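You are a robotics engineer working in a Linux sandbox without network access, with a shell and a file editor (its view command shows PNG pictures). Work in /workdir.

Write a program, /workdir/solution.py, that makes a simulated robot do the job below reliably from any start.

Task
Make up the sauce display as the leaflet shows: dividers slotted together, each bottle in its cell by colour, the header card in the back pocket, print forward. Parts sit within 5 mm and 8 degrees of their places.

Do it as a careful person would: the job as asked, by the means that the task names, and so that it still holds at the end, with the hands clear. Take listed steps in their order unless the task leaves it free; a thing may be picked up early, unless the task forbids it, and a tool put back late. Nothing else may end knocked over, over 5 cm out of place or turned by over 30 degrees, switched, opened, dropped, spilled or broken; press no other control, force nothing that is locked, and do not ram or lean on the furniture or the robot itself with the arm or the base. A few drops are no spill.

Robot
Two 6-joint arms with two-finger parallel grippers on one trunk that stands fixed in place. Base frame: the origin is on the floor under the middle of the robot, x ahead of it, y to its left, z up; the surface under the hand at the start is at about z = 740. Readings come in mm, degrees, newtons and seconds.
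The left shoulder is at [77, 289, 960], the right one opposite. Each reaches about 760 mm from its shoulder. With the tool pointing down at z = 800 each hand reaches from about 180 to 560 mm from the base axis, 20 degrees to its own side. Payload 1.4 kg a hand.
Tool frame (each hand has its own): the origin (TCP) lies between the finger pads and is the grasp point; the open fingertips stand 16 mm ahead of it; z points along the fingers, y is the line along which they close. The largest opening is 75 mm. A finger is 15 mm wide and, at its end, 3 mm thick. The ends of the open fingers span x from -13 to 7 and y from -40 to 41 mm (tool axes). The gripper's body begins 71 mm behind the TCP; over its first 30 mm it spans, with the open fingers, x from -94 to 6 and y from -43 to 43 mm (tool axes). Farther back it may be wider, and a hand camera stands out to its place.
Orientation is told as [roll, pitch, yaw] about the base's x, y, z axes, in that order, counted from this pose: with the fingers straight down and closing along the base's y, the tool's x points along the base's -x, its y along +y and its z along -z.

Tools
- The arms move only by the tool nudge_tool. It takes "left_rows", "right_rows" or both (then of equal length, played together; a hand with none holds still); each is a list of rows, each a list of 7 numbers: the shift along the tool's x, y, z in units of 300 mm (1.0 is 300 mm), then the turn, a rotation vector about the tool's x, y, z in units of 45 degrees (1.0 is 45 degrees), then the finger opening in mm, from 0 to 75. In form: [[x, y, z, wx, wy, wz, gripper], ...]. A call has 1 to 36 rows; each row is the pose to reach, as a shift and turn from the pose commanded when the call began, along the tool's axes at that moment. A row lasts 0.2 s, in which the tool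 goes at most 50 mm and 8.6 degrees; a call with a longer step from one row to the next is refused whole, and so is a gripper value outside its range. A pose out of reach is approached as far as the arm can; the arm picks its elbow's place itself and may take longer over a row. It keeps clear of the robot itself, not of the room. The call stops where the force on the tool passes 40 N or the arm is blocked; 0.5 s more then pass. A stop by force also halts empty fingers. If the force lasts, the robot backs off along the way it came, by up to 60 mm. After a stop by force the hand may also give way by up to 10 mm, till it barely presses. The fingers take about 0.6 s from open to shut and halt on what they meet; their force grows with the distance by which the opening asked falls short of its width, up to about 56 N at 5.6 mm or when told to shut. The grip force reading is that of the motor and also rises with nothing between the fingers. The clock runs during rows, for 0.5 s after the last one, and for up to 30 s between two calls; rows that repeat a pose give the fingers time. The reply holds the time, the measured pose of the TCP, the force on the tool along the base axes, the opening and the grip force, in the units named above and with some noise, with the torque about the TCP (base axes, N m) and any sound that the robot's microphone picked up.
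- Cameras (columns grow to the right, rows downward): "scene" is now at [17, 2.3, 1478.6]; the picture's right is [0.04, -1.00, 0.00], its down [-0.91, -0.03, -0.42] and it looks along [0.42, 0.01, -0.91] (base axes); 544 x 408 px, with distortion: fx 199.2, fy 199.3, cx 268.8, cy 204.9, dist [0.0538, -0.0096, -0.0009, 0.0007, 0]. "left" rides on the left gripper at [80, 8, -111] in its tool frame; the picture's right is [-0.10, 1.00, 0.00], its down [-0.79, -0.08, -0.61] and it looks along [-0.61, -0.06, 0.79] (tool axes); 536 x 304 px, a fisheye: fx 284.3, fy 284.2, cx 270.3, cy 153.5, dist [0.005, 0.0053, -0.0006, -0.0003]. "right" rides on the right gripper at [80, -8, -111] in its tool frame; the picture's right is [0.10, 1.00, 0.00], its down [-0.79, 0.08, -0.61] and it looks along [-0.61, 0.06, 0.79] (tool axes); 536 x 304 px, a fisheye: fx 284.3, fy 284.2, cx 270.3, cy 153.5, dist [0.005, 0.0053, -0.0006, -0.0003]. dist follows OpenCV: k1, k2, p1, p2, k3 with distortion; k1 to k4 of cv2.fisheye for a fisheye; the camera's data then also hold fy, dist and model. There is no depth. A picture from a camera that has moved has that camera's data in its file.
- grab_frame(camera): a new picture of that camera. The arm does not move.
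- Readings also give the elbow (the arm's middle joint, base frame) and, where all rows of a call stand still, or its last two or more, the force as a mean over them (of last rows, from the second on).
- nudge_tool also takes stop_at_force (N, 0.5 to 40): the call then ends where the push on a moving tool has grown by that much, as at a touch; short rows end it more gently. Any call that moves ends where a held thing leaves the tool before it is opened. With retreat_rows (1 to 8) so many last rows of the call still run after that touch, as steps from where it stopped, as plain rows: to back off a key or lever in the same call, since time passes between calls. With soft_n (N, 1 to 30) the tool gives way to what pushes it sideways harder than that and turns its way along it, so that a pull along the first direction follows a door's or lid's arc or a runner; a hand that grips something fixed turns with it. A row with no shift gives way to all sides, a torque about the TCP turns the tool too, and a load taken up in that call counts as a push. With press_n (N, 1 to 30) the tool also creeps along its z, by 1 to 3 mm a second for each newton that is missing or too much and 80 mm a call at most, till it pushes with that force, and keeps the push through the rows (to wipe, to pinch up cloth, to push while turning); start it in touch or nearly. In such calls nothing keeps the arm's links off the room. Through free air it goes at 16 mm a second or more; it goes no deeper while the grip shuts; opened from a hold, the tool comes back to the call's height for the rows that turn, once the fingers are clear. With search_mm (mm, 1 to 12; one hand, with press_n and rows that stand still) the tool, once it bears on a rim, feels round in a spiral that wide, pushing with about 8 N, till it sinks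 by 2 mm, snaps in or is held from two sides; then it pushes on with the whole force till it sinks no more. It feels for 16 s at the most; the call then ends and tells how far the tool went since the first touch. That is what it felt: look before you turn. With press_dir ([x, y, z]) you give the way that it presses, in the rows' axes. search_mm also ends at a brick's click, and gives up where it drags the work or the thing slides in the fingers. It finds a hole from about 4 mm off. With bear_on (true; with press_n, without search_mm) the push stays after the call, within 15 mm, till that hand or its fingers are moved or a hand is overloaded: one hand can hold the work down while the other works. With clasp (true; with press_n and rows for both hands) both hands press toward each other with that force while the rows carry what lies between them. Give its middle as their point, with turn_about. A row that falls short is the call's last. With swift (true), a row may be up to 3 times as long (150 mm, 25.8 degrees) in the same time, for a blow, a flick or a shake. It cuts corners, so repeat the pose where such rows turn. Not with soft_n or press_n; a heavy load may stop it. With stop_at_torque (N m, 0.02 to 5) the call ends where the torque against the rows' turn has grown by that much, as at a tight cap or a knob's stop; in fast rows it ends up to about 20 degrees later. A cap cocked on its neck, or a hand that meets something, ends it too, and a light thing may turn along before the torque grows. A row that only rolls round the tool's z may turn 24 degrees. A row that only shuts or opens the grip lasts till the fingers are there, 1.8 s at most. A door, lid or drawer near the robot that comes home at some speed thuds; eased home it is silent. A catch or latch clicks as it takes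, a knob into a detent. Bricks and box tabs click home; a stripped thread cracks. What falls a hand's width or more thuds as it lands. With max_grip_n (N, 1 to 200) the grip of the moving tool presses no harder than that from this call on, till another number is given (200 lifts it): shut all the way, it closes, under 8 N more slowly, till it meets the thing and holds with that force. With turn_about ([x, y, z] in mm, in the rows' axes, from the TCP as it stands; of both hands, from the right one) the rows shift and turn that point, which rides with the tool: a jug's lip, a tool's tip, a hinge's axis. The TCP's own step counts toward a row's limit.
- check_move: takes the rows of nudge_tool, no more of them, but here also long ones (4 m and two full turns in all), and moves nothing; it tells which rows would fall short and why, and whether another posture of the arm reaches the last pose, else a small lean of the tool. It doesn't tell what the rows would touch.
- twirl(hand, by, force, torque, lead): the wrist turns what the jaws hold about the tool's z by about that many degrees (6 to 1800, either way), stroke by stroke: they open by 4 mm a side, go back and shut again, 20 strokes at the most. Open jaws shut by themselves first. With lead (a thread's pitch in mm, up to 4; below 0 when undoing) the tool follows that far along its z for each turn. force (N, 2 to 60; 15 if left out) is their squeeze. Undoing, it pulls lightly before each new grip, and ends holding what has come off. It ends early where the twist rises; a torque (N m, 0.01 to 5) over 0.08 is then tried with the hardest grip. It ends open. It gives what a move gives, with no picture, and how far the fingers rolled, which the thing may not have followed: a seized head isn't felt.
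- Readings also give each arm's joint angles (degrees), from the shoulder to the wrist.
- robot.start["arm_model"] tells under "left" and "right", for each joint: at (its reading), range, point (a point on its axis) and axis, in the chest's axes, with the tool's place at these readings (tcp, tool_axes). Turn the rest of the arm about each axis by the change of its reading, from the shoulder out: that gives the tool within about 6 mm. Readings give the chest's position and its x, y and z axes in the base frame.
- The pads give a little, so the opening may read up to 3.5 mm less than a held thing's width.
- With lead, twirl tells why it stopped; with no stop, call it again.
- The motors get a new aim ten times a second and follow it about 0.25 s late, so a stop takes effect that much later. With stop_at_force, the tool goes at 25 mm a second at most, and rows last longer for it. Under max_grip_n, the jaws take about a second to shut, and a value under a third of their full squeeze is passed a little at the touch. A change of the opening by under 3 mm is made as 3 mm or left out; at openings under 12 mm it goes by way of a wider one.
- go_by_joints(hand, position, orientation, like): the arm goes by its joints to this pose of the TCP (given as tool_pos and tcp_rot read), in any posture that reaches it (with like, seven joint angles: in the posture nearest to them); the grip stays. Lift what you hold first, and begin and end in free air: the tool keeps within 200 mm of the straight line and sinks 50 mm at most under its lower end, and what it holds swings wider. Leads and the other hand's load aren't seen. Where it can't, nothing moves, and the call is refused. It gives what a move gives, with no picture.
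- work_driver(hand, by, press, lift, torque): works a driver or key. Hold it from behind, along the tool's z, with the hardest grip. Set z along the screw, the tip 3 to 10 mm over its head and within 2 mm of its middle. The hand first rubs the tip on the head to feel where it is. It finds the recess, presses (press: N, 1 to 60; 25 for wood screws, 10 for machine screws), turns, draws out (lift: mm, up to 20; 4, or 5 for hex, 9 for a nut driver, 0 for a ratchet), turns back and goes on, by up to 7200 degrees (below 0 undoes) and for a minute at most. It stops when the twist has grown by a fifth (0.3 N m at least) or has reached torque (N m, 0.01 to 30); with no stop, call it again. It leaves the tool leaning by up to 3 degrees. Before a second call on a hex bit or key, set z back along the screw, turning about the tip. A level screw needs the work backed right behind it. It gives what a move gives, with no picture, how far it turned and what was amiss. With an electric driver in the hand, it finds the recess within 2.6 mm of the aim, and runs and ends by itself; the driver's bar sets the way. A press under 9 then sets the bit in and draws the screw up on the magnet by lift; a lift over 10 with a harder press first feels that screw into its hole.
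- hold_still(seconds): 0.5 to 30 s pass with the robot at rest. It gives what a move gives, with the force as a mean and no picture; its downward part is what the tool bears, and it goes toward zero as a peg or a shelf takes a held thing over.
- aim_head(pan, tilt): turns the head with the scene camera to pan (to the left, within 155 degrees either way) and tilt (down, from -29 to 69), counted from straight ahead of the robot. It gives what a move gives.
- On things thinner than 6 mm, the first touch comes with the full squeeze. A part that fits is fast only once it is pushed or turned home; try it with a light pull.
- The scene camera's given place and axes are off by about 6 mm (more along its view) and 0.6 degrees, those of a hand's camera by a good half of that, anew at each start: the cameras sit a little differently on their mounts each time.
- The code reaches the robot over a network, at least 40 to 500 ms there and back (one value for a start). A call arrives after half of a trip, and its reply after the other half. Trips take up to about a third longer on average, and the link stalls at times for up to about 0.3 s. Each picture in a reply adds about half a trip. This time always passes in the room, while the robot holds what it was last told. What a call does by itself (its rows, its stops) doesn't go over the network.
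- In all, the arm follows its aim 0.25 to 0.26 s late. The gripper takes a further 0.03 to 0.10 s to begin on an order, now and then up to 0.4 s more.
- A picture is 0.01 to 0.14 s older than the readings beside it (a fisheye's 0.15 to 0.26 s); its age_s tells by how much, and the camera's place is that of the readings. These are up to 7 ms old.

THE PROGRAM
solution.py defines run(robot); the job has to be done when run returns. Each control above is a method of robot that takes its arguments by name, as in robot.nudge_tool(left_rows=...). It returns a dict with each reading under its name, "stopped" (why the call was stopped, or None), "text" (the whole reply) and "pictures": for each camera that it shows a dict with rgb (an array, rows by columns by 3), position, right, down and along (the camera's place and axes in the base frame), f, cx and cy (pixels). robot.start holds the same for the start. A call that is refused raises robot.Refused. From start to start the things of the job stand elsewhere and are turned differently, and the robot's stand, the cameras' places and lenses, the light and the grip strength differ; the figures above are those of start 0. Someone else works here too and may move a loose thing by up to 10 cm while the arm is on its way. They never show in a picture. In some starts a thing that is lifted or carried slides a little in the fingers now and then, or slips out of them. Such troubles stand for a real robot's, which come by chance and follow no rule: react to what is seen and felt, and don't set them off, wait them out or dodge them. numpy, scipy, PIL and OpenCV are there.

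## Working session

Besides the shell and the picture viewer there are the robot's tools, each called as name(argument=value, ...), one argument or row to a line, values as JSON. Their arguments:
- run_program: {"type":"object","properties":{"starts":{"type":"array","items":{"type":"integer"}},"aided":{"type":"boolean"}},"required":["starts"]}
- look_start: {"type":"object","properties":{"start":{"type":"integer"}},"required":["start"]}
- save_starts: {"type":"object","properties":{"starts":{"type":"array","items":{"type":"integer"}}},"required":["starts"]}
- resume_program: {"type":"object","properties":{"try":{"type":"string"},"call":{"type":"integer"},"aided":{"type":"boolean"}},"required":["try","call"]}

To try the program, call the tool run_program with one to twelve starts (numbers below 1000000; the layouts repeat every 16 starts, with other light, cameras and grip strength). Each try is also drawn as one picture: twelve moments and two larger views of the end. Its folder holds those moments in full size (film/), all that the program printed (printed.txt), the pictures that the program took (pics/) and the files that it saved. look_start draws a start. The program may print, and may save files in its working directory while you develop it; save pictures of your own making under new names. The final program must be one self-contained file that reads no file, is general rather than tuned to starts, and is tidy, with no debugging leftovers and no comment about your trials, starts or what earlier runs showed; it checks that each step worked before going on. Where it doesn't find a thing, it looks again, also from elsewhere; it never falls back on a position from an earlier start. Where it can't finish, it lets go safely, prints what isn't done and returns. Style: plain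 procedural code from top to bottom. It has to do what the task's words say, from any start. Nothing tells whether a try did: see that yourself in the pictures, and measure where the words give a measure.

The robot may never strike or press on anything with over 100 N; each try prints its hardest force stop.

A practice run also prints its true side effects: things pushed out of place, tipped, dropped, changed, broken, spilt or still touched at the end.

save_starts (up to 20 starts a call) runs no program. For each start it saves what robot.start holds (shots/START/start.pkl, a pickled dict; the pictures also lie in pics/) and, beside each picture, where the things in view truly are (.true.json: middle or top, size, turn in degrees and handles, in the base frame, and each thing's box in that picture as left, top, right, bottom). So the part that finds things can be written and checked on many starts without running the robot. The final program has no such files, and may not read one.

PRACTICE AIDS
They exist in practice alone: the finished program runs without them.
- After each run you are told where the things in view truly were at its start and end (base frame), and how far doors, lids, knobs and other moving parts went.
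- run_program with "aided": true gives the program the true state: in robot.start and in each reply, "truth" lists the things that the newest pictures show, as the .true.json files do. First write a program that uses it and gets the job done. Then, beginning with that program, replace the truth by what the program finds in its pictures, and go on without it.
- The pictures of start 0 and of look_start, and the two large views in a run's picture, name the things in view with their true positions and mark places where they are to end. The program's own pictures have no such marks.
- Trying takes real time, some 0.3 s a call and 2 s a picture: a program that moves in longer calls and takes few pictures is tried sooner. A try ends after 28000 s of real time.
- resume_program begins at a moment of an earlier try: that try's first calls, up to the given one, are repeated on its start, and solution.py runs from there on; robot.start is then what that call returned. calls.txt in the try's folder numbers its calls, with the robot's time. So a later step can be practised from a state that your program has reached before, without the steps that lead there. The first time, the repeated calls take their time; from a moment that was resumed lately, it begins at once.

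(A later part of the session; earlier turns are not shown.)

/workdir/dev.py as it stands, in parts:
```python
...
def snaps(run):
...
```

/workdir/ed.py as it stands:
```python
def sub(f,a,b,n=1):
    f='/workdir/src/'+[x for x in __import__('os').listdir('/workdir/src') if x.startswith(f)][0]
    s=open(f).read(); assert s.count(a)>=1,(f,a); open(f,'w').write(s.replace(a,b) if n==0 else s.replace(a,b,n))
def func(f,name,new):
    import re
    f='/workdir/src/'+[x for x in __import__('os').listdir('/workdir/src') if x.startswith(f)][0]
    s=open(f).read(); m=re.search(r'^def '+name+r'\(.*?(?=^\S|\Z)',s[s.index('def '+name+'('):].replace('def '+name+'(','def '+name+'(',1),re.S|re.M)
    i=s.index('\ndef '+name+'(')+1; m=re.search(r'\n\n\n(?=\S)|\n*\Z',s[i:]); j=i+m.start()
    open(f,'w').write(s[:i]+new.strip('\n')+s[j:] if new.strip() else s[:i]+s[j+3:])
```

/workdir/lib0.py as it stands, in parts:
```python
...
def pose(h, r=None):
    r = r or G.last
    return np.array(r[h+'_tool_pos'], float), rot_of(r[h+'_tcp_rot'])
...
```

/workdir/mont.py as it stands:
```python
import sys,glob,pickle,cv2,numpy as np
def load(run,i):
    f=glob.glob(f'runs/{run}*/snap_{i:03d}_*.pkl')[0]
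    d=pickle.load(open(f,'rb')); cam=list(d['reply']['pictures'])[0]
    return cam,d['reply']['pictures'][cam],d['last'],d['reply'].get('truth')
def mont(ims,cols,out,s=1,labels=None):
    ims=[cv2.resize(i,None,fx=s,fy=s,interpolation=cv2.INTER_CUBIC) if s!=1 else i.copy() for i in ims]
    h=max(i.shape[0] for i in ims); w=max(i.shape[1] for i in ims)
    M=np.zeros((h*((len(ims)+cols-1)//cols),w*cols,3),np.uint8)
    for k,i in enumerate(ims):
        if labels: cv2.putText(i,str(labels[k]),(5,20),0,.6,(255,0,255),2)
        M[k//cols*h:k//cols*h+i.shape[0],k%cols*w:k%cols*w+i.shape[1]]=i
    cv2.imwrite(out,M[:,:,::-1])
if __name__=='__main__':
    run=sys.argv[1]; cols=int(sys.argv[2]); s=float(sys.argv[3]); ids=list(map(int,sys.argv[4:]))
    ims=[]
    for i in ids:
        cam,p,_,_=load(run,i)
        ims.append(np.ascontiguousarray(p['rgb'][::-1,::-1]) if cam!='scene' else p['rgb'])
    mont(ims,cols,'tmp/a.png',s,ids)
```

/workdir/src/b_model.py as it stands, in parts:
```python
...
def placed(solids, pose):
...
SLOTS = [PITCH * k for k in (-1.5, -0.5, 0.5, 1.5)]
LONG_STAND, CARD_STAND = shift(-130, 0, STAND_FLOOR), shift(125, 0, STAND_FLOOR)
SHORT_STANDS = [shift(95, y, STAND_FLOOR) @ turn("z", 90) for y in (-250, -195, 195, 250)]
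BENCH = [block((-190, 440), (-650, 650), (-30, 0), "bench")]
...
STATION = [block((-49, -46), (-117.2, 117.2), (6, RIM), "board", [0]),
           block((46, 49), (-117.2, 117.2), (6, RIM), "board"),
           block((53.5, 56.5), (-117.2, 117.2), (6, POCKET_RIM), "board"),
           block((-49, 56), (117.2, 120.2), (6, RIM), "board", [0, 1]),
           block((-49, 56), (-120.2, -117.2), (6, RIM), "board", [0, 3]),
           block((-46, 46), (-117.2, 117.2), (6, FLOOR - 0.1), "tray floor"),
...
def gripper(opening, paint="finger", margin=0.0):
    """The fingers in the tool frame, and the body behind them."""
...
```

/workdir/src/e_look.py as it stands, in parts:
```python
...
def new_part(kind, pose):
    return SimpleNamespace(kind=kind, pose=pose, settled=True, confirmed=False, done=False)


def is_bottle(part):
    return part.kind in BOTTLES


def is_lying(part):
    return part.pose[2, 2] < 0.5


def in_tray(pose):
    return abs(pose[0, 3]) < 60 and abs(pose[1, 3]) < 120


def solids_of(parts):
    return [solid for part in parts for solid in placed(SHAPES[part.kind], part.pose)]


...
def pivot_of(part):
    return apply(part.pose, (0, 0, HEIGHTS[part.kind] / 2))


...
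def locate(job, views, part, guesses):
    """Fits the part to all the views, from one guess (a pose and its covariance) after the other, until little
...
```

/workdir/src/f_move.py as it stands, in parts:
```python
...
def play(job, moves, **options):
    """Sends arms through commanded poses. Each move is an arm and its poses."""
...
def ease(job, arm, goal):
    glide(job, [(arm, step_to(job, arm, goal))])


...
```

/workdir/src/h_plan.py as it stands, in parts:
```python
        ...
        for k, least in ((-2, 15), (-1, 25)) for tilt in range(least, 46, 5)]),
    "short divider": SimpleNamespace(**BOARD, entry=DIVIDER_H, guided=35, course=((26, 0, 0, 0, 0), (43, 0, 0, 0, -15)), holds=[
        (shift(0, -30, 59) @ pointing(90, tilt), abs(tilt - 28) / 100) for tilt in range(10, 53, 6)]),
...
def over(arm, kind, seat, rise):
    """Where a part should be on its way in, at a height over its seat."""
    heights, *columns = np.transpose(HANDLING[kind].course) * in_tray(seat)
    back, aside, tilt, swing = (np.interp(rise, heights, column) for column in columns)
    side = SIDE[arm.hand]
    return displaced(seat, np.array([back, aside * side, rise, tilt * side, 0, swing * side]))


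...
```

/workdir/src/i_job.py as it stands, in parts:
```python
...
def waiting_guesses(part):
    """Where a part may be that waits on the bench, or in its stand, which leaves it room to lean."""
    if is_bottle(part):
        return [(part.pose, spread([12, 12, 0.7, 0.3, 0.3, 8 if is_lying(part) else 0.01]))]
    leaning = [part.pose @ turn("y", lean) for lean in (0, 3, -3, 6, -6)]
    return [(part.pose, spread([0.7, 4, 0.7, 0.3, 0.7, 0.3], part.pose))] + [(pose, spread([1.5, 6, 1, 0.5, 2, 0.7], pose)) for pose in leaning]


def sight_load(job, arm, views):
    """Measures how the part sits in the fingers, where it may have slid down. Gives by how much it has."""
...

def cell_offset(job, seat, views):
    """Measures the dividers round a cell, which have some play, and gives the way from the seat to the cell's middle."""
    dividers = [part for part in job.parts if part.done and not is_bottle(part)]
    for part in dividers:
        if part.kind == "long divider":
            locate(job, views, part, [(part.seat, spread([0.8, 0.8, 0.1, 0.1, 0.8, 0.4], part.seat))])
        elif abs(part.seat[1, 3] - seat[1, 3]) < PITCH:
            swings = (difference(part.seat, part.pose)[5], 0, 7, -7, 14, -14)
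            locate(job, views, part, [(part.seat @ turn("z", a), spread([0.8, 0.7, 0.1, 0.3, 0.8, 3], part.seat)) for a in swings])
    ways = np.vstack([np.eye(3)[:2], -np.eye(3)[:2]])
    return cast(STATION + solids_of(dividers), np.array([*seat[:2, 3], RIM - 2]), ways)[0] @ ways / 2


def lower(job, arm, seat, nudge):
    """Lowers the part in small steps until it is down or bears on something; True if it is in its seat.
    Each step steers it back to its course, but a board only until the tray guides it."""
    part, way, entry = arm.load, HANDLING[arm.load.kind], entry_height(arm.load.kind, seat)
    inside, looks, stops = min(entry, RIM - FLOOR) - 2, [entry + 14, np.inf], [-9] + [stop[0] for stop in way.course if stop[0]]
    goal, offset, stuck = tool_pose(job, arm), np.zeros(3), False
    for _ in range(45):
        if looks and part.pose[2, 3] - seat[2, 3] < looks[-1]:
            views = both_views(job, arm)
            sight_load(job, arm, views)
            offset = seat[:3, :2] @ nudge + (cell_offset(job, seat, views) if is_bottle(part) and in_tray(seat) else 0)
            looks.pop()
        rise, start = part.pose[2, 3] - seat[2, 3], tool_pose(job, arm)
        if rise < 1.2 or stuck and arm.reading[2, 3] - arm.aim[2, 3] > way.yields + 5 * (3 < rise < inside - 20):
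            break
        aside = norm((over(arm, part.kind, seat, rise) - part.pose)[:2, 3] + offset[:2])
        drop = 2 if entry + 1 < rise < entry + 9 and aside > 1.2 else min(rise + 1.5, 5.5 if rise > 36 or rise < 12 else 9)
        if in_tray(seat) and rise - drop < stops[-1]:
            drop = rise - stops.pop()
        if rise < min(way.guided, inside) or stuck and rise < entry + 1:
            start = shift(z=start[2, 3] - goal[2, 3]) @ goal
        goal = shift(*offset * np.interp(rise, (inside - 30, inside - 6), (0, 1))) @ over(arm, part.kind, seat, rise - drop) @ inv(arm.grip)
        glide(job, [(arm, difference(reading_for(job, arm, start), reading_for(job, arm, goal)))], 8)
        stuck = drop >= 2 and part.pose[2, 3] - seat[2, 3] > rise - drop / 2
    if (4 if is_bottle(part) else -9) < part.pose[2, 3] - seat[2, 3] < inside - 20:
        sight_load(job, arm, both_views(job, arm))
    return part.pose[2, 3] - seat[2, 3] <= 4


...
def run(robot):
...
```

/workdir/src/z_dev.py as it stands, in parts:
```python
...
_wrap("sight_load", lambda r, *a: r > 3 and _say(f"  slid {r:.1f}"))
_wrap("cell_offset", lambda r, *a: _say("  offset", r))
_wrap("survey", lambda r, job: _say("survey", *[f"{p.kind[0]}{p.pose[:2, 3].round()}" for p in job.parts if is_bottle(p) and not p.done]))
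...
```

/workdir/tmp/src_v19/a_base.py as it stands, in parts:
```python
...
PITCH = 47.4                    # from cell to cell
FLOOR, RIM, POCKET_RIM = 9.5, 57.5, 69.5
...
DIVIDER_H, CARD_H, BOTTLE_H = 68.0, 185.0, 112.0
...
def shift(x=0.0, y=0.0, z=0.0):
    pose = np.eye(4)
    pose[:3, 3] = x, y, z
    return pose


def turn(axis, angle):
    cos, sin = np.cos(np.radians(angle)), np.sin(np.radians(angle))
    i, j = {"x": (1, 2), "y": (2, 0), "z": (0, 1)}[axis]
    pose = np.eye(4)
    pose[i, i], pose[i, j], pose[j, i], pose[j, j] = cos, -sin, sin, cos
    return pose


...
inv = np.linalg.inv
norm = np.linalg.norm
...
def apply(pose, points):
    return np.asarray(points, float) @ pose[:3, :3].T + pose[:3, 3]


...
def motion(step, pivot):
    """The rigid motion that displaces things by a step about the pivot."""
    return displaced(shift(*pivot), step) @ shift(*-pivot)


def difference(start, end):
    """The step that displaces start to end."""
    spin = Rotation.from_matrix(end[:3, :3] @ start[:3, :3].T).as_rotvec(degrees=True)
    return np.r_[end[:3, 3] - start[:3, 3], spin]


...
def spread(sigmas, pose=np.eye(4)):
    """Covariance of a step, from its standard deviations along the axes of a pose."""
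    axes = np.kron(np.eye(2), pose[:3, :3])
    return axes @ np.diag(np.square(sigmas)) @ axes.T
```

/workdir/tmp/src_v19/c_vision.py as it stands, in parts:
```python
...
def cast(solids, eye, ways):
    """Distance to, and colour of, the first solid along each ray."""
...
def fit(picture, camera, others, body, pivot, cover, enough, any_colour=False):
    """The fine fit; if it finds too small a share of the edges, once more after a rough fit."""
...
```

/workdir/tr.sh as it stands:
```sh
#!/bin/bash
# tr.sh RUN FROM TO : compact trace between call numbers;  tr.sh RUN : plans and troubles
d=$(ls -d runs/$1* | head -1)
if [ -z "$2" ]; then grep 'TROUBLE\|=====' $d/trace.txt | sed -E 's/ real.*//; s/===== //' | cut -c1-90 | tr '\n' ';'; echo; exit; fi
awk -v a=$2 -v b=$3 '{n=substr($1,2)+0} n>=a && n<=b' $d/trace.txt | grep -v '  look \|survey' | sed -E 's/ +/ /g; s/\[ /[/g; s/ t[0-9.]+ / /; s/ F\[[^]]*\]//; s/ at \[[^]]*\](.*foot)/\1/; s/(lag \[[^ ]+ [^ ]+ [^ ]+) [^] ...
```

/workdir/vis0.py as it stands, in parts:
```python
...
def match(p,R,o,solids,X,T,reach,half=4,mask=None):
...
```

```bash
cd /workdir; cat > t58.py <<'E'
from dev import *
import re
# failed and first lowers of short dividers, with the true offset to the long's slot
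for pre in sys.argv[1:]:
  for d in sorted(glob.glob(f'runs/{pre}*')):
    try: lines=open(d+'/trace.txt').read().split('\n'); L,st=pickle.load(open(d+'/log.pkl','rb')); org=pickle.load(open(d+'/snaps.pkl','rb'))[1]
    except Exception: continue
    TR={n:r['truth'] for n,name,k,r in L if r.get('truth')}
    ck=0; kind=''; seg=None; segs=[]
    for l in lines:
        m=re.match(r'\[(\d+)\] (.*)',l)
        if not m: continue
        n=int(m[1]); t=m[2]
        if t.startswith('====='): ck=int(t.split()[2])
        if t.startswith('plan'): kind=t.split()[1]
        if t.startswith('--'):
            seg=None
            if t=='-- lower' and kind=='short': seg=dict(ck=ck,n=n,f=[],e=np.zeros(3)); segs.append(seg)
        if seg is not None:
            v=lambda s:np.array(s.split(),float)
            if 'lag' in t and 'foot' in t: seg['f'].append((v(re.search(r'foot \[([^]]*)\]',t)[1]),v(re.search(r'lag \[([^]]*)\]',t)[1]),t.split()[0]))
            if 'est-true' in t and (not seg['f'] or seg['f'][-1][0][2]>75): seg['e']=v(re.search(r'est-true \[([^]]*)\]',t)[1])
    out=''
    for s in segs:
        if not s['f']: continue
        F=np.array([f[0] for f in s['f']]); low=F[:,2].argmin()
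        if abs(F[low,0])>40: continue
        lg=[np.array(t['centre'])-org for n in sorted(TR) if n<=s['n']+8 for t in TR[n] if t['name']=='long divider'][-1]
        i=low if F[low,2]>40 else np.abs(F[:,2]-43).argmin(); p=F[i]-s['e']; dy=min((p[1]-lg[1]-y for y in SLOTS),key=abs)
        if F[low,2]>14 or os.environ.get('ALL'): out+=f" ck{s['ck']}{s['f'][0][2]} z{F[low,2]:.0f} dx{p[0]-lg[0]:.1f} dy{dy:.1f} lag{s['f'][low][1][2]:.0f};"
    if out: print(d[5:],out[:420])
E
python3 t58.py 016 019 020 022 023; ALL=1 python3 t58.py 020 | cut -c1-200
```

```text
019_start88  ck2R z42 dx-1.3 dy-2.4 lag-10; ck2R z42 dx-0.3 dy-2.8 lag-9; ck2R z66 dx1.9 dy-0.4 lag-9;
019_start89  ck4L z62 dx1.7 dy-2.6 lag-8;
019_start90  ck2R z38 dx-3.4 dy0.7 lag-15;
019_start94  ck5R z14 dx0.8 dy-0.4 lag-15;
020_start101  ck2R z42 dx0.7 dy-2.1 lag-11;
020_start106  ck2R z39 dx2.4 dy2.3 lag-8;
022_start22  ck2R z30 dx2.0 dy0.9 lag-17; ck2R z48 dx1.8 dy1.1 lag-8; ck2R z94 dx1.3 dy-1.7 lag-8; ck2R z52 dx2.3 dy1.1 lag-10; ck2R z46 dx0.9 dy0.4 lag-8; ck2R z48 dx-0.6 dy-3.3 lag-13;
023_start20  ck2R z42 dx3.0 dy1.2 lag-11; ck2R z42 dx3.4 dy0.9 lag-9; ck2R z59 dx4.2 dy0.8 lag-10; ck2R z65 dx10.9 dy2.3 lag-9; ck2R z68 dx5.7 dy0.7 lag-10; ck2R z50 dx2.6 dy1.0 lag-12; ck2R z84 dx5.2 dy1.2 lag-7; ck2R z53 dx1.0 dy3.7 lag-8; ck2R z69 dx3.9 dy3.4 lag-9; ck2R z74 dx6.3 dy4.6 lag-9;
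020_start100  ck2R z9 dx-1.6 dy0.2 lag-6; ck3L z10 dx-0.6 dy0.1 lag-4; ck4R z10 dx0.5 dy-0.9 lag-6; ck5L z10 dx-0.8 dy0.5 lag-5;
020_start101  ck2R z42 dx0.7 dy-2.1 lag-11; ck2R z9 dx0.3 dy-0.4 lag-4; ck3L z10 dx-2.1 dy-1.5 lag-4; ck4R z10 dx0.0 dy2.1 lag-4; ck5L z10 dx-0.1 dy1.0 lag-5;
020_start102  ck2R z9 dx0.6 dy0.8 lag-6; ck3L z10 dx-0.9 dy3.6 lag-4; ck4R z10 dx0.4 dy-1.0 lag-6; ck5L z9 dx-0.3 dy0.2 lag-5;
020_start104  ck2R z10 dx0.3 dy0.1 lag-5; ck3L z9 dx-1.7 dy2.4 lag-4; ck4R z10 dx-1.2 dy0.0 lag-6; ck5L z9 dx-1.6 dy-1.4 lag-4;
020_start105  ck2L z10 dx-0.4 dy1.8 lag-4; ck3R z10 dx-1.2 dy-0.8 lag-5; ck4L z10 dx-0.5 dy1.1 lag-4; ck5R z10 dx-1.4 dy-1.8 lag-5;
020_start106  ck2R z39 dx2.4 dy2.3 lag-8; ck2R z12 dx1.0 dy1.6 lag-14; ck3L z10 dx0.8 dy-0.3 lag-4; ck4R z10 dx-0.6 dy-1.0 lag-6; ck5L z10 dx-1.4 dy0.3 lag-5;
020_start110  ck2L z11 dx2.1 dy-0.4 lag-4; ck3R z10 dx0.3 dy-2.0 lag-6; ck4L z10 dx-0.8 dy0.2 lag-5; ck5R z10 dx-1.5 dy-0.3 lag-6;
020_start111  ck2L z9 dx-1.9 dy-2.8 lag-4; ck3R z10 dx-1.6 dy-2.2 lag-5; ck4L z9 dx-2.0 dy-0.2 lag-5; ck5R z10 dx-0.2 dy-1.1 lag-5;
020_start96  ck2L z9 dx-0.8 dy-0.2 lag-4; ck3R z11 dx0.9 dy-0.6 lag-6; ck4L z10 dx-1.3 dy0.2 lag-5; ck5R z10 dx0.3 dy1.0 lag-5;
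020_start97  ck2R z9 dx0.8 dy0.1 lag-5; ck3L z9 dx-2.4 dy-1.2 lag-4; ck4R z10 dx-0.1 dy1.2 lag-6; ck5L z9 dx-1.3 dy-1.1 lag-4;
020_start98  ck2R z9 dx0.9 dy1.5 lag-5; ck3L z9 dx-2.4 dy0.7 lag-5; ck4R z10 dx-1.0 dy-1.4 lag-5; ck5L z10 dx-1.3 dy0.6 lag-5;
020_start99  ck2R z12 dx2.7 dy0.7 lag-8; ck3L z10 dx-1.5 dy-0.3 lag-5; ck4R z10 dx-0.9 dy1.2 lag-6; ck5L z10 dx-0.8 dy2.2 lag-4;
```

```bash
cd /workdir; cat > t59.py <<'E'
from dev import *
def one(run):
    S=snaps(run); out=[]; seen=set()
    for s in S:
        if s.kind!='short divider' or not in_tray(s.pose) or not 80<s.pose[2,3]<112 or s.file in seen: continue
        if norm(s.cam[:3,3]-s.pose[:3,3])>230: continue
        seen.add(s.file); p=dict(s.p,rgb=cv2.imread(s.file)[...,::-1].copy())
        lg=[T for k,T in s.rest if k=='long divider'][0]; nsh=sum(k=='short divider' and in_tray(T) for k,T in s.rest)
        others=BENCH+STATION+solids_of([new_part(k,T) for k,T in s.rest if k!='long divider']+[new_part(s.kind,s.pose)])+[x for g,T,own in s.hands for x in placed(gripper(g,'unknown',1 if own else 4),T)]
        part=new_part('long divider',lg); cover=spread([1,1,0.7,0.4,0.8,0.5],lg)
        f=fit(p,s.cam,others,solids_of([part]),pivot_of(part),cover,0.7,True)
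        tr=[t for t in s.truth if t['name']=='long divider'][0]; c=np.array(tr['centre'])-s.org-(0.3,0,0)
        new=motion(f.step,pivot_of(part))@lg; y=s.pose[1,3]
        m=lambda T:min(apply(T,[(0,a,63) for a in SLOTS]),key=lambda q:abs(q[1]-y))
        out.append((run[9:],s.n,nsh,f.count,f.share,pivot_of(part)-c,pivot_of(part)+f.step[:3]-c,m(new)-m(lg),np.sqrt(np.diag(inv(inv(cover)+f.info)))[:3]))
    return out
from multiprocessing import Pool
runs=[d[5:] for pre in sys.argv[1:] for d in sorted(glob.glob(f'runs/{pre}*'))]
R=[x for o in Pool(2).map(one,runs,1) for x in o]
np.set_printoptions(precision=1)
for k in range(4):
    Q=[r for r in R if r[2]==k]; print(k,len(Q),'count',np.percentile([r[3] for r in Q],[5,50]),'share',np.percentile([r[4]*100 for r in Q],[5,50]),'rms before',np.sqrt(np.mean([r[5]**2 for r in Q],0)),'after',np.sqrt(np.mean([r[6]**2 for r in Q],0)),'sd',np.mean([r[8] for r in Q],0))
for r in R:
    if r[2]==0 and r[0] in('20','101','106','88','22'): print(*r[:4],'%.2f'%r[4],*r[5:8])
E
python3 t59.py 019_start88 020 023 | cut -c1-150 | head -40
```

```text
0 68 count [ 57.5 136. ] share [15.8 84.8] rms before [0.5 1.  2.5] after [0.9 0.8 2.3] sd [0.5 0.4 0.5]
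1 38 count [138.  161.5] share [78.5 87.7] rms before [0.4 0.7 0.7] after [0.3 0.7 0.4] sd [0.4 0.3 0.5]
2 38 count [ 97.7 134. ] share [84.4 90.9] rms before [0.7 1.  0.7] after [0.6 0.7 0.4] sd [0.5 0.3 0.4]
3 38 count [106.2 135. ] share [86.8 91.5] rms before [0.5 0.8 0.7] after [0.3 0.6 0.5] sd [0.4 0.3 0.5]
88 117 0 132 0.87 [ 0.1  0.5 -0.4] [ 0.   0.4 -0.4] [-0.2 -0.2 -0. ]
88 122 0 141 0.84 [ 0.   0.5 -0.4] [-0.1 -0.2 -0.3] [-0.4 -0.8  0.1]
88 144 0 134 0.86 [ 0.8  0.7 -0.4] [ 0.6  0.5 -0.5] [-0.3 -0.3 -0.2]
88 149 0 134 0.79 [ 0.8  0.7 -0.4] [ 0.6  0.6 -0.4] [-0.5 -0.2 -0.1]
88 169 0 128 0.86 [ 0.6  0.8 -0.4] [ 0.4  0.8 -0.5] [-0.4 -0.  -0.2]
88 174 0 134 0.83 [ 0.6  0.8 -0.4] [ 0.5  0.7 -0.4] [-0.6 -0.2 -0.1]
88 192 0 133 0.86 [-0.1  0.8 -0.4] [-0.3  0.5 -0.4] [-0.3 -0.4 -0.2]
88 196 0 135 0.81 [-0.1  0.8 -0.4] [-0.3  0.8 -0.4] [-0.5 -0.1 -0.2]
101 91 0 144 0.90 [ 0.3 -0.1 -0.4] [ 0.4 -0.1 -0.3] [ 0.  0. -0.]
101 96 0 138 0.91 [ 0.4 -0.1 -0.4] [ 0.4 -0.3 -0.3] [-0.1 -0.2  0. ]
101 117 0 145 0.86 [ 0.6  0.1 -0.3] [ 0.8  0.1 -0.4] [ 0.1 -0.  -0.1]
101 122 0 139 0.88 [ 0.7  0.1 -0.3] [ 0.8  0.3 -0.3] [ 0.1  0.2 -0.1]
106 92 0 144 0.94 [ 0.7  1.  -0.5] [ 0.5  0.8 -0.4] [-0.1 -0.2  0. ]
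106 97 0 139 0.95 [ 0.7  1.  -0.5] [ 0.6  1.  -0.5] [-0.2 -0.  -0. ]
106 118 0 137 0.92 [ 0.1  0.9 -0.4] [-0.   0.8 -0.5] [-0.2 -0.1 -0.1]
106 123 0 131 0.95 [ 0.1  0.9 -0.4] [-0.   0.9 -0.5] [-0.2 -0.  -0.1]
20 89 0 144 0.87 [ 0.2  1.2 -0.5] [ 0.5  0.5 -0.4] [ 0.5 -0.7  0.2]
20 94 0 134 0.85 [ 0.2  1.2 -0.6] [ 0.5  0.8 -0.4] [ 0.4 -0.3  0.2]
20 115 0 141 0.87 [ 0.3  1.1 -1. ] [ 0.5  0.5 -0.8] [ 0.4 -0.6  0.4]
20 120 0 129 0.82 [ 0.3  1.1 -1. ] [ 0.6  0.6 -0.8] [ 0.4 -0.5  0.3]
20 142 0 135 0.84 [ 0.5  1.2 -1. ] [ 0.8  0.8 -0.8] [ 0.5 -0.4  0.2]
20 147 0 123 0.85 [ 0.6  1.2 -1. ] [ 0.8  1.  -0.8] [ 0.4 -0.2  0.3]
20 184 0 144 0.26 [ 0.1  1.2 -5. ] [ 1.3  1.1 -4.6] [ 1.1 -0.1  0.4]
20 189 0 142 0.14 [ 0.2  1.1 -5.3] [ 0.9  1.3 -4.9] [0.6 0.2 0.3]
20 206 0 146 0.26 [ 0.9  1.6 -5.1] [ 2.2  1.5 -4.6] [ 1.2 -0.2  0.4]
20 210 0 141 0.18 [ 0.9  1.6 -5.2] [ 2.2  1.4 -4.8] [ 1.1 -0.2  0.3]
20 232 0 149 0.28 [ 0.4  1.  -5.2] [ 1.7  0.7 -4.8] [ 1.3 -0.3  0.4]
20 237 0 141 0.21 [ 0.2  0.9 -5.5] [ 1.3  1.2 -4.9] [1.  0.2 0.5]
20 250 0 141 0.30 [ 0.5  1.2 -4.8] [ 1.7  1.  -4.4] [ 1.3 -0.2  0.4]
20 255 0 134 0.29 [ 0.5  1.1 -4.8] [ 1.6  1.  -4.4] [ 1.1 -0.1  0.4]
20 323 0 136 0.28 [ 0.1  1.6 -4.7] [ 1.3  1.6 -4.2] [ 1.4 -0.1  0.5]
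20 328 0 139 0.29 [ 0.1  1.6 -4.8] [ 1.5  1.5 -4.3] [ 1.4 -0.1  0.5]
20 346 0 148 0.26 [ 0.7  1.4 -5.1] [ 1.8  1.4 -4.7] [ 0.9 -0.1  0.3]
20 351 0 150 0.15 [ 0.6  1.4 -5.4] [ 1.7  1.3 -5. ] [ 1.  -0.1  0.3]
20 366 0 146 0.22 [ 0.9  1.6 -5.1] [ 2.1  1.7 -4.6] [ 1.  -0.   0.4]
20 370 0 149 0.15 [ 0.9  1.6 -5.4] [ 1.6  1.6 -5.1] [ 0.5 -0.1  0.2]
```

```bash
cd /workdir; f(){ W=175 ./tr.sh $1 $2 $3 | sed -E 's/gap 2.[0-9] //; s/ +/ /g' | grep -v " part " | cut -c1-80 | tr '\n' ' ' | sed -E 's/ R n[0-9]+ / /g; s/foot //g; s/lag //g'; echo; echo; }; grep -h "plan short" runs/019_start88/trace.txt runs/020_start101/trace.txt runs/020_start106/trace.txt runs/022_start22/trace.txt | grep -v "71[.0-9]* *9.5\]xx" | sed -E 's/ +/ /g' | awk '/seat \[ 0. -(6[89]|7)/' | cut -c1-140; f 019_start88 123 134; f 019_start88 150 160; f 020_start101 97 108; f 020_start106 98 109; grep -n -m12 "\-- lower" runs/022_start22/trace.txt | tr '\n' ' '
```

```text
[95] plan short divider right cost 2.07 hold [ 0. -30. 59.] tilt 34 angle 180 skew 0 part [ 95. -250. 6.] seat [ 0. -71.8 9.5]
[70] plan short divider right cost 1.91 hold [ 0. -30. 59.] tilt 28 angle 180 skew 0 part [ 95. -195. 6.] seat [ 0. -71.8 9.5]
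[71] plan short divider right cost 1.66 hold [ 0. -30. 59.] tilt 28 angle 180 skew 0 part [ 95. -195. 6.] seat [ 0. -72.1 9.5]
[70] plan short divider right cost 1.38 hold [ 0. -30. 59.] tilt 34 angle 180 skew 0 part [ 95. -250. 6.] seat [ 0. -72.4 9.5]
[123] [0.8 -1.4 -0.8] [0.4 -71.3 83. ] [124] [0.5 -1.2 1.5] [0.3 -72.1 75.2] [125] [1. -0.5 2.1] [-0.5 -72.6 69.1] [126] [0.7 -0.7 -2.8] [0.5 -71.4 68.7] [127] [0.2 -1.3 -5.7] [1.2 -70.7 66.3] [128] [0.4 -1.9 -6.] [1.1 -70. 61.5] [129] [-0.9 -0.6 -1.8] [1.3 -73.4 51.7] [130] [-0.2 -1.5 -0.7] [0.6 -72.6 51.3] [131] [-0.1 0.9 -2.1] [0.6 -75.2 47.1] [132] [-0. 0.9 -3.3] [0.5 -75.3 42.7] [133] [-0.2 -0.7 -10.2] [1. -73.6 42.5] [134] [-0.7 0.2 0.2] [0.7 -74.7 117.6] [134] -- show_load 

[150] [0. -0.1 0.5] [0.6 -72.1 81.4] [151] [-0.2 0.1 -0.7] [0.4 -72. 77.2] [152] [0.6 1. -0.6] [-0.7 -72.9 71.6] [153] [-0.4 0.1 -4.9] [1.2 -70.6 70.7] [154] [-0.8 -0.9 -6.3] [1.7 -69.5 66.9] [155] [-0.9 -1.7 -4.7] [0.1 -70.6 59.9] [156] [-0.3 -2.4 -6.6] [-0.7 -71. 56.2] [157] [0.3 -2.6 -5.7] [-0.9 -71.6 51.4] [158] [0. 0.1 -2.6] [-0.3 -75. 42.7] [159] [-0.8 -1.1 -9.3] [0.5 -73.7 42.1] [160] [-0.9 -0.8 -1.5] [-0.2 -74.1 118.9] [160] -- show_load 

[97] [0.5 -0.5 -2.5] [-0.1 -72. 84.2] [98] [-0.1 -1. -3.7] [0.9 -71.1 80.2] [99] [0.3 -0.4 -3.1] [-0.4 -72.5 74. ] [100] [-0.2 -0.6 -3.3] [0.3 -71.5 68.6] [101] [-0.6 -1.2 -5.2] [0.5 -71. 65.1] [102] [0.1 -1. -3.5] [-0.8 -71.9 57.8] [103] [0.3 -1. -3.7] [-0.2 -71.6 52.7] [104] [0.5 1.2 -3.9] [-0.2 -74.2 47.4] [105] [0.8 2.5 -4.4] [-0. -73.5 42.5] [106] [0.6 2. -10.7] [0.5 -72.9 42.1] [107] [-0.5 1. 6.] [0.5 -73.8 112.4] [107] -- show_load [108] [-2.6 -0.6 0.6] [-40.2 -97.8 142.2] 

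[98] [0.2 0.3 0.4] [-0.1 -72.5 81.6] [99] [-0. 0.5 1.2] [0.2 -72.3 75.3] [100] [-0.9 0. 0.5] [1.1 -71.3 70.8] [101] [-0.8 -0.8 -2.6] [0.1 -71. 68.4] [102] [-0.4 -1.1 -4.1] [-0.4 -70.6 64.6] [103] [-0.2 -1.9 -4.] [-0.2 -71.1 59. ] [104] [0.1 -2.2 -3.9] [-0.4 -71.9 53.4] [105] [0.1 -2.6 -3.1] [-0. -71.8 51.7] [106] [0. -3.6 -1.9] [0.2 -70.8 45. ] [107] [0.6 -4.3 -5.] [-0.6 -71. 39.3] [108] [0. -3.2 -8.3] [-0.1 -71.9 38.7] [109] [-0. 0.6 -1.6] [0.1 -71.5 120.3] [109] -- show_load 

60:[49] -- lower 113:[88] -- lower 148:[117] -- lower 169:[135] -- lower 188:[150] -- lower 216:[173] -- lower 245:[197] -- lower 274:[221] -- lower 345:[275] -- lower 405:[321] -- lower 463:[365] -- lower 508:[396] -- lower 
```

```bash
cd /workdir; cp -r src tmp/src_v20; cat > e5.py <<'E'
from ed import *
sub('i','''    """Where a part may be that waits on the bench, or in its stand, which leaves it room to lean."""
    if is_bottle(part):
        return [(part.pose, spread([12, 12, 0.7, 0.3, 0.3, 8 if is_lying(part) else 0.01]))]''',
'''    """Where a part may be that waits. A fallen bottle may rest with an end on something, and a stand leaves a board room to lean."""
    if is_lying(part):
        return [(pose, spread([3, 12, 12, 8, 4, 0.01], pose)) for pose in (part.pose, part.pose @ turn("y", -10))]
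    if is_bottle(part):
        return [(part.pose, spread([12, 12, 0.7, 0.3, 0.3, 0.01]))]''')
func('i','cell_offset','''
def sight_dividers(job, seat, views):
    """Measures the dividers near a seat, which have some play. A hand that still holds the long one keeps it in its place."""
    long, *shorts = [part for part in job.parts if part.done and not is_bottle(part)]
    for arm in job.arms.values():
        if arm.load is long:
            sight_load(job, arm, views)
            straight = shift(y=long.pose[1, 3]) @ long.seat
            if norm(apply(long.pose, MOUTHS) - apply(straight, MOUTHS), axis=1).max() > 1.8:
                ease(job, arm, shift(z=-1) @ straight @ inv(arm.grip))
    if shorts:
        locate(job, views, long, [(long.seat, spread([0.8, 0.8, 0.1, 0.1, 0.8, 0.4], long.seat))])
    for part in shorts:
        if abs(part.seat[1, 3] - seat[1, 3]) < 0.75 * PITCH:
            swings = (difference(part.seat, part.pose)[5], 0, 7, -7, 14, -14)
            locate(job, views, part, [(part.seat @ turn("z", a), spread([0.8, 0.7, 0.1, 0.3, 0.8, 3], part.seat)) for a in swings])
    return long, shorts


def way_in(job, part, seat, views):
    """The level way from a seat to where the part has to enter: a short divider its slot, and a bottle its cell's middle."""
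    if not in_tray(seat) or part.kind in ("long divider", "header card"):
        return np.zeros(3)
    long, shorts = sight_dividers(job, seat, views)
    if is_bottle(part):
        ways = np.vstack([np.eye(3)[:2], -np.eye(3)[:2]])
        return cast(STATION + solids_of([long] + shorts), np.array([*seat[:2, 3], RIM - 2]), ways)[0] @ ways / 2
    return min(apply(long.pose, MOUTHS) - seat[:3, 3], key=norm).clip((-1.2, -3, 0), (1.2, 3, 0))
''')
sub('i','''offset = seat[:3, :2] @ nudge + (cell_offset(job, seat, views) if is_bottle(part) and in_tray(seat) else 0)''','''offset = seat[:3, :2] @ nudge + way_in(job, part, seat, views)''')
sub('b','''LONG_STAND, CARD_STAND''','''MOUTHS = [(0, y, DIVIDER_H - 3) for y in SLOTS]
LONG_STAND, CARD_STAND''')
sub('i','''        drop = 2 if entry + 1 < rise < entry + 9 and aside > 1.2 else min(rise + 1.5, 5.5 if rise > 36 or rise < 12 else 9)
''','''        drop = min(rise + 1.5, 5.5 if rise > 36 or rise < 12 else 9)
        if entry + 1 < rise < entry + 9 and aside > 1.2:
            drop = 2
        if part.kind == "short divider" and way.guided < rise < 41 and abs(astray[1]) > 0.8:
            drop = 0.8
''')
sub('i','''        aside = norm((over(arm, part.kind, seat, rise) - part.pose)[:2, 3] + offset[:2])
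''','''        astray = (over(arm, part.kind, seat, rise) - part.pose)[:2, 3] + offset[:2]
        aside = norm(astray)
''')
sub('h','guided=35, course=((26, 0, 0, 0, 0), (43, 0, 0, 0, -15))','guided=34.5, course=((39, 0, 0, 0, 0), (44, 0, 0, 0, -15))')
sub('z','"cell_offset"','"way_in"')
E
python3 e5.py; sed -n '/^def lower/,/^def set_in/p' src/i_job.py
```

```text
def lower(job, arm, seat, nudge):
    """Lowers the part in small steps until it is down or bears on something; True if it is in its seat.
    Each step steers it back to its course, but a board only until the tray guides it."""
    part, way, entry = arm.load, HANDLING[arm.load.kind], entry_height(arm.load.kind, seat)
    inside, looks, stops = min(entry, RIM - FLOOR) - 2, [entry + 14, np.inf], [-9] + [stop[0] for stop in way.course if stop[0]]
    goal, offset, stuck = tool_pose(job, arm), np.zeros(3), False
    for _ in range(45):
        if looks and part.pose[2, 3] - seat[2, 3] < looks[-1]:
            views = both_views(job, arm)
            sight_load(job, arm, views)
            offset = seat[:3, :2] @ nudge + way_in(job, part, seat, views)
            looks.pop()
        rise, start = part.pose[2, 3] - seat[2, 3], tool_pose(job, arm)
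        if rise < 1.2 or stuck and arm.reading[2, 3] - arm.aim[2, 3] > way.yields + 5 * (3 < rise < inside - 20):
            break
        astray = (over(arm, part.kind, seat, rise) - part.pose)[:2, 3] + offset[:2]
        aside = norm(astray)
        drop = min(rise + 1.5, 5.5 if rise > 36 or rise < 12 else 9)
        if entry + 1 < rise < entry + 9 and aside > 1.2:
            drop = 2
        if part.kind == "short divider" and way.guided < rise < 41 and abs(astray[1]) > 0.8:
            drop = 0.8
        if in_tray(seat) and rise - drop < stops[-1]:
            drop = rise - stops.pop()
        if rise < min(way.guided, inside) or stuck and rise < entry + 1:
            start = shift(z=start[2, 3] - goal[2, 3]) @ goal
        goal = shift(*offset * np.interp(rise, (inside - 30, inside - 6), (0, 1))) @ over(arm, part.kind, seat, rise - drop) @ inv(arm.grip)
        glide(job, [(arm, difference(reading_for(job, arm, start), reading_for(job, arm, goal)))], 8)
        stuck = drop >= 2 and part.pose[2, 3] - seat[2, 3] > rise - drop / 2
    if (4 if is_bottle(part) else -9) < part.pose[2, 3] - seat[2, 3] < inside - 20:
        sight_load(job, arm, both_views(job, arm))
    return part.pose[2, 3] - seat[2, 3] <= 4


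def set_in(job, arm, seat):
```

```bash
cd /workdir && ls src && wc -l src/* && cat build.py && ls
```

```text
a_base.py
b_model.py
c_vision.py
d_arm.py
e_look.py
f_move.py
g_station.py
h_plan.py
i_job.py
z_dev.py
   94 src/a_base.py
  135 src/b_model.py
  195 src/c_vision.py
  122 src/d_arm.py
  207 src/e_look.py
  170 src/f_move.py
  101 src/g_station.py
  178 src/h_plan.py
  394 src/i_job.py
  140 src/z_dev.py
 1736 total
# python3 build.py [final | dev [RUN CK]...]
import os,sys,glob,pickle
src=''.join(open(f).read() for f in sorted(glob.glob('/workdir/src/[a-y]_*.py'))).rstrip()+'\n'
if sys.argv[1]=='dev':
    blobs={}
    for run,k in zip(sys.argv[2::2],sys.argv[3::2]):
        d=glob.glob(f'/workdir/runs/{run}*')[0]; blob=open(f'{d}/ck_{int(k):02d}.pkl','rb').read(); n=pickle.loads(blob)[2]
        r=[r for m,_,_,r in pickle.load(open(d+'/log.pkl','rb'))[0] if m==n][0]
        key=tuple(map(float,r['left_tool_pos'] if 'left_tool_pos' in r else list(r['pictures'].values())[0]['position'])); blobs[key]=blob; print('resume',d,'call',n,key)
    src+=f'\n_RESUME = {blobs!r}\n_ONLY = {os.environ.get("ONLY","")!r}\n'+open('/workdir/src/z_dev.py').read()
open('/workdir/solution.py','w').write(src); compile(src,'solution.py','exec')
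ba.py
build.py
dev.py
e2.py
e3.py
e4.py
e5.py
ed.py
events.py
fin.py
geo0.py
kin.py
lib0.py
model0.py
mont.py
pics
reach1.py
runs
shots
solution.py
src
start0
t1.py
t10.py
t11.py
t12.py
t13.py
t14.py
t15.py
t16.py
t17.py
t18.py
t19.py
t2.py
t20.py
t21.py
t22.py
t23.py
t24.py
t25.py
t26.py
t27.py
t28.py
t29.py
t3.py
t30.py
t31.py
t32.py
t33.py
t34.py
t35.py
t36.py
t37.py
t38.py
t39.py
t4.py
t40.py
t41.py
t42.py
t43.py
t44.py
t45.py
t46.py
t47.py
t48.py
t49.py
t5.py
t50.py
t51.py
t52.py
t53.py
t54.py
t55.py
t56.py
t57.py
t58.py
t59.py
t6.py
t7.py
t8.py
t9.py
tmp
tr.sh
up.py
vis0.py
```

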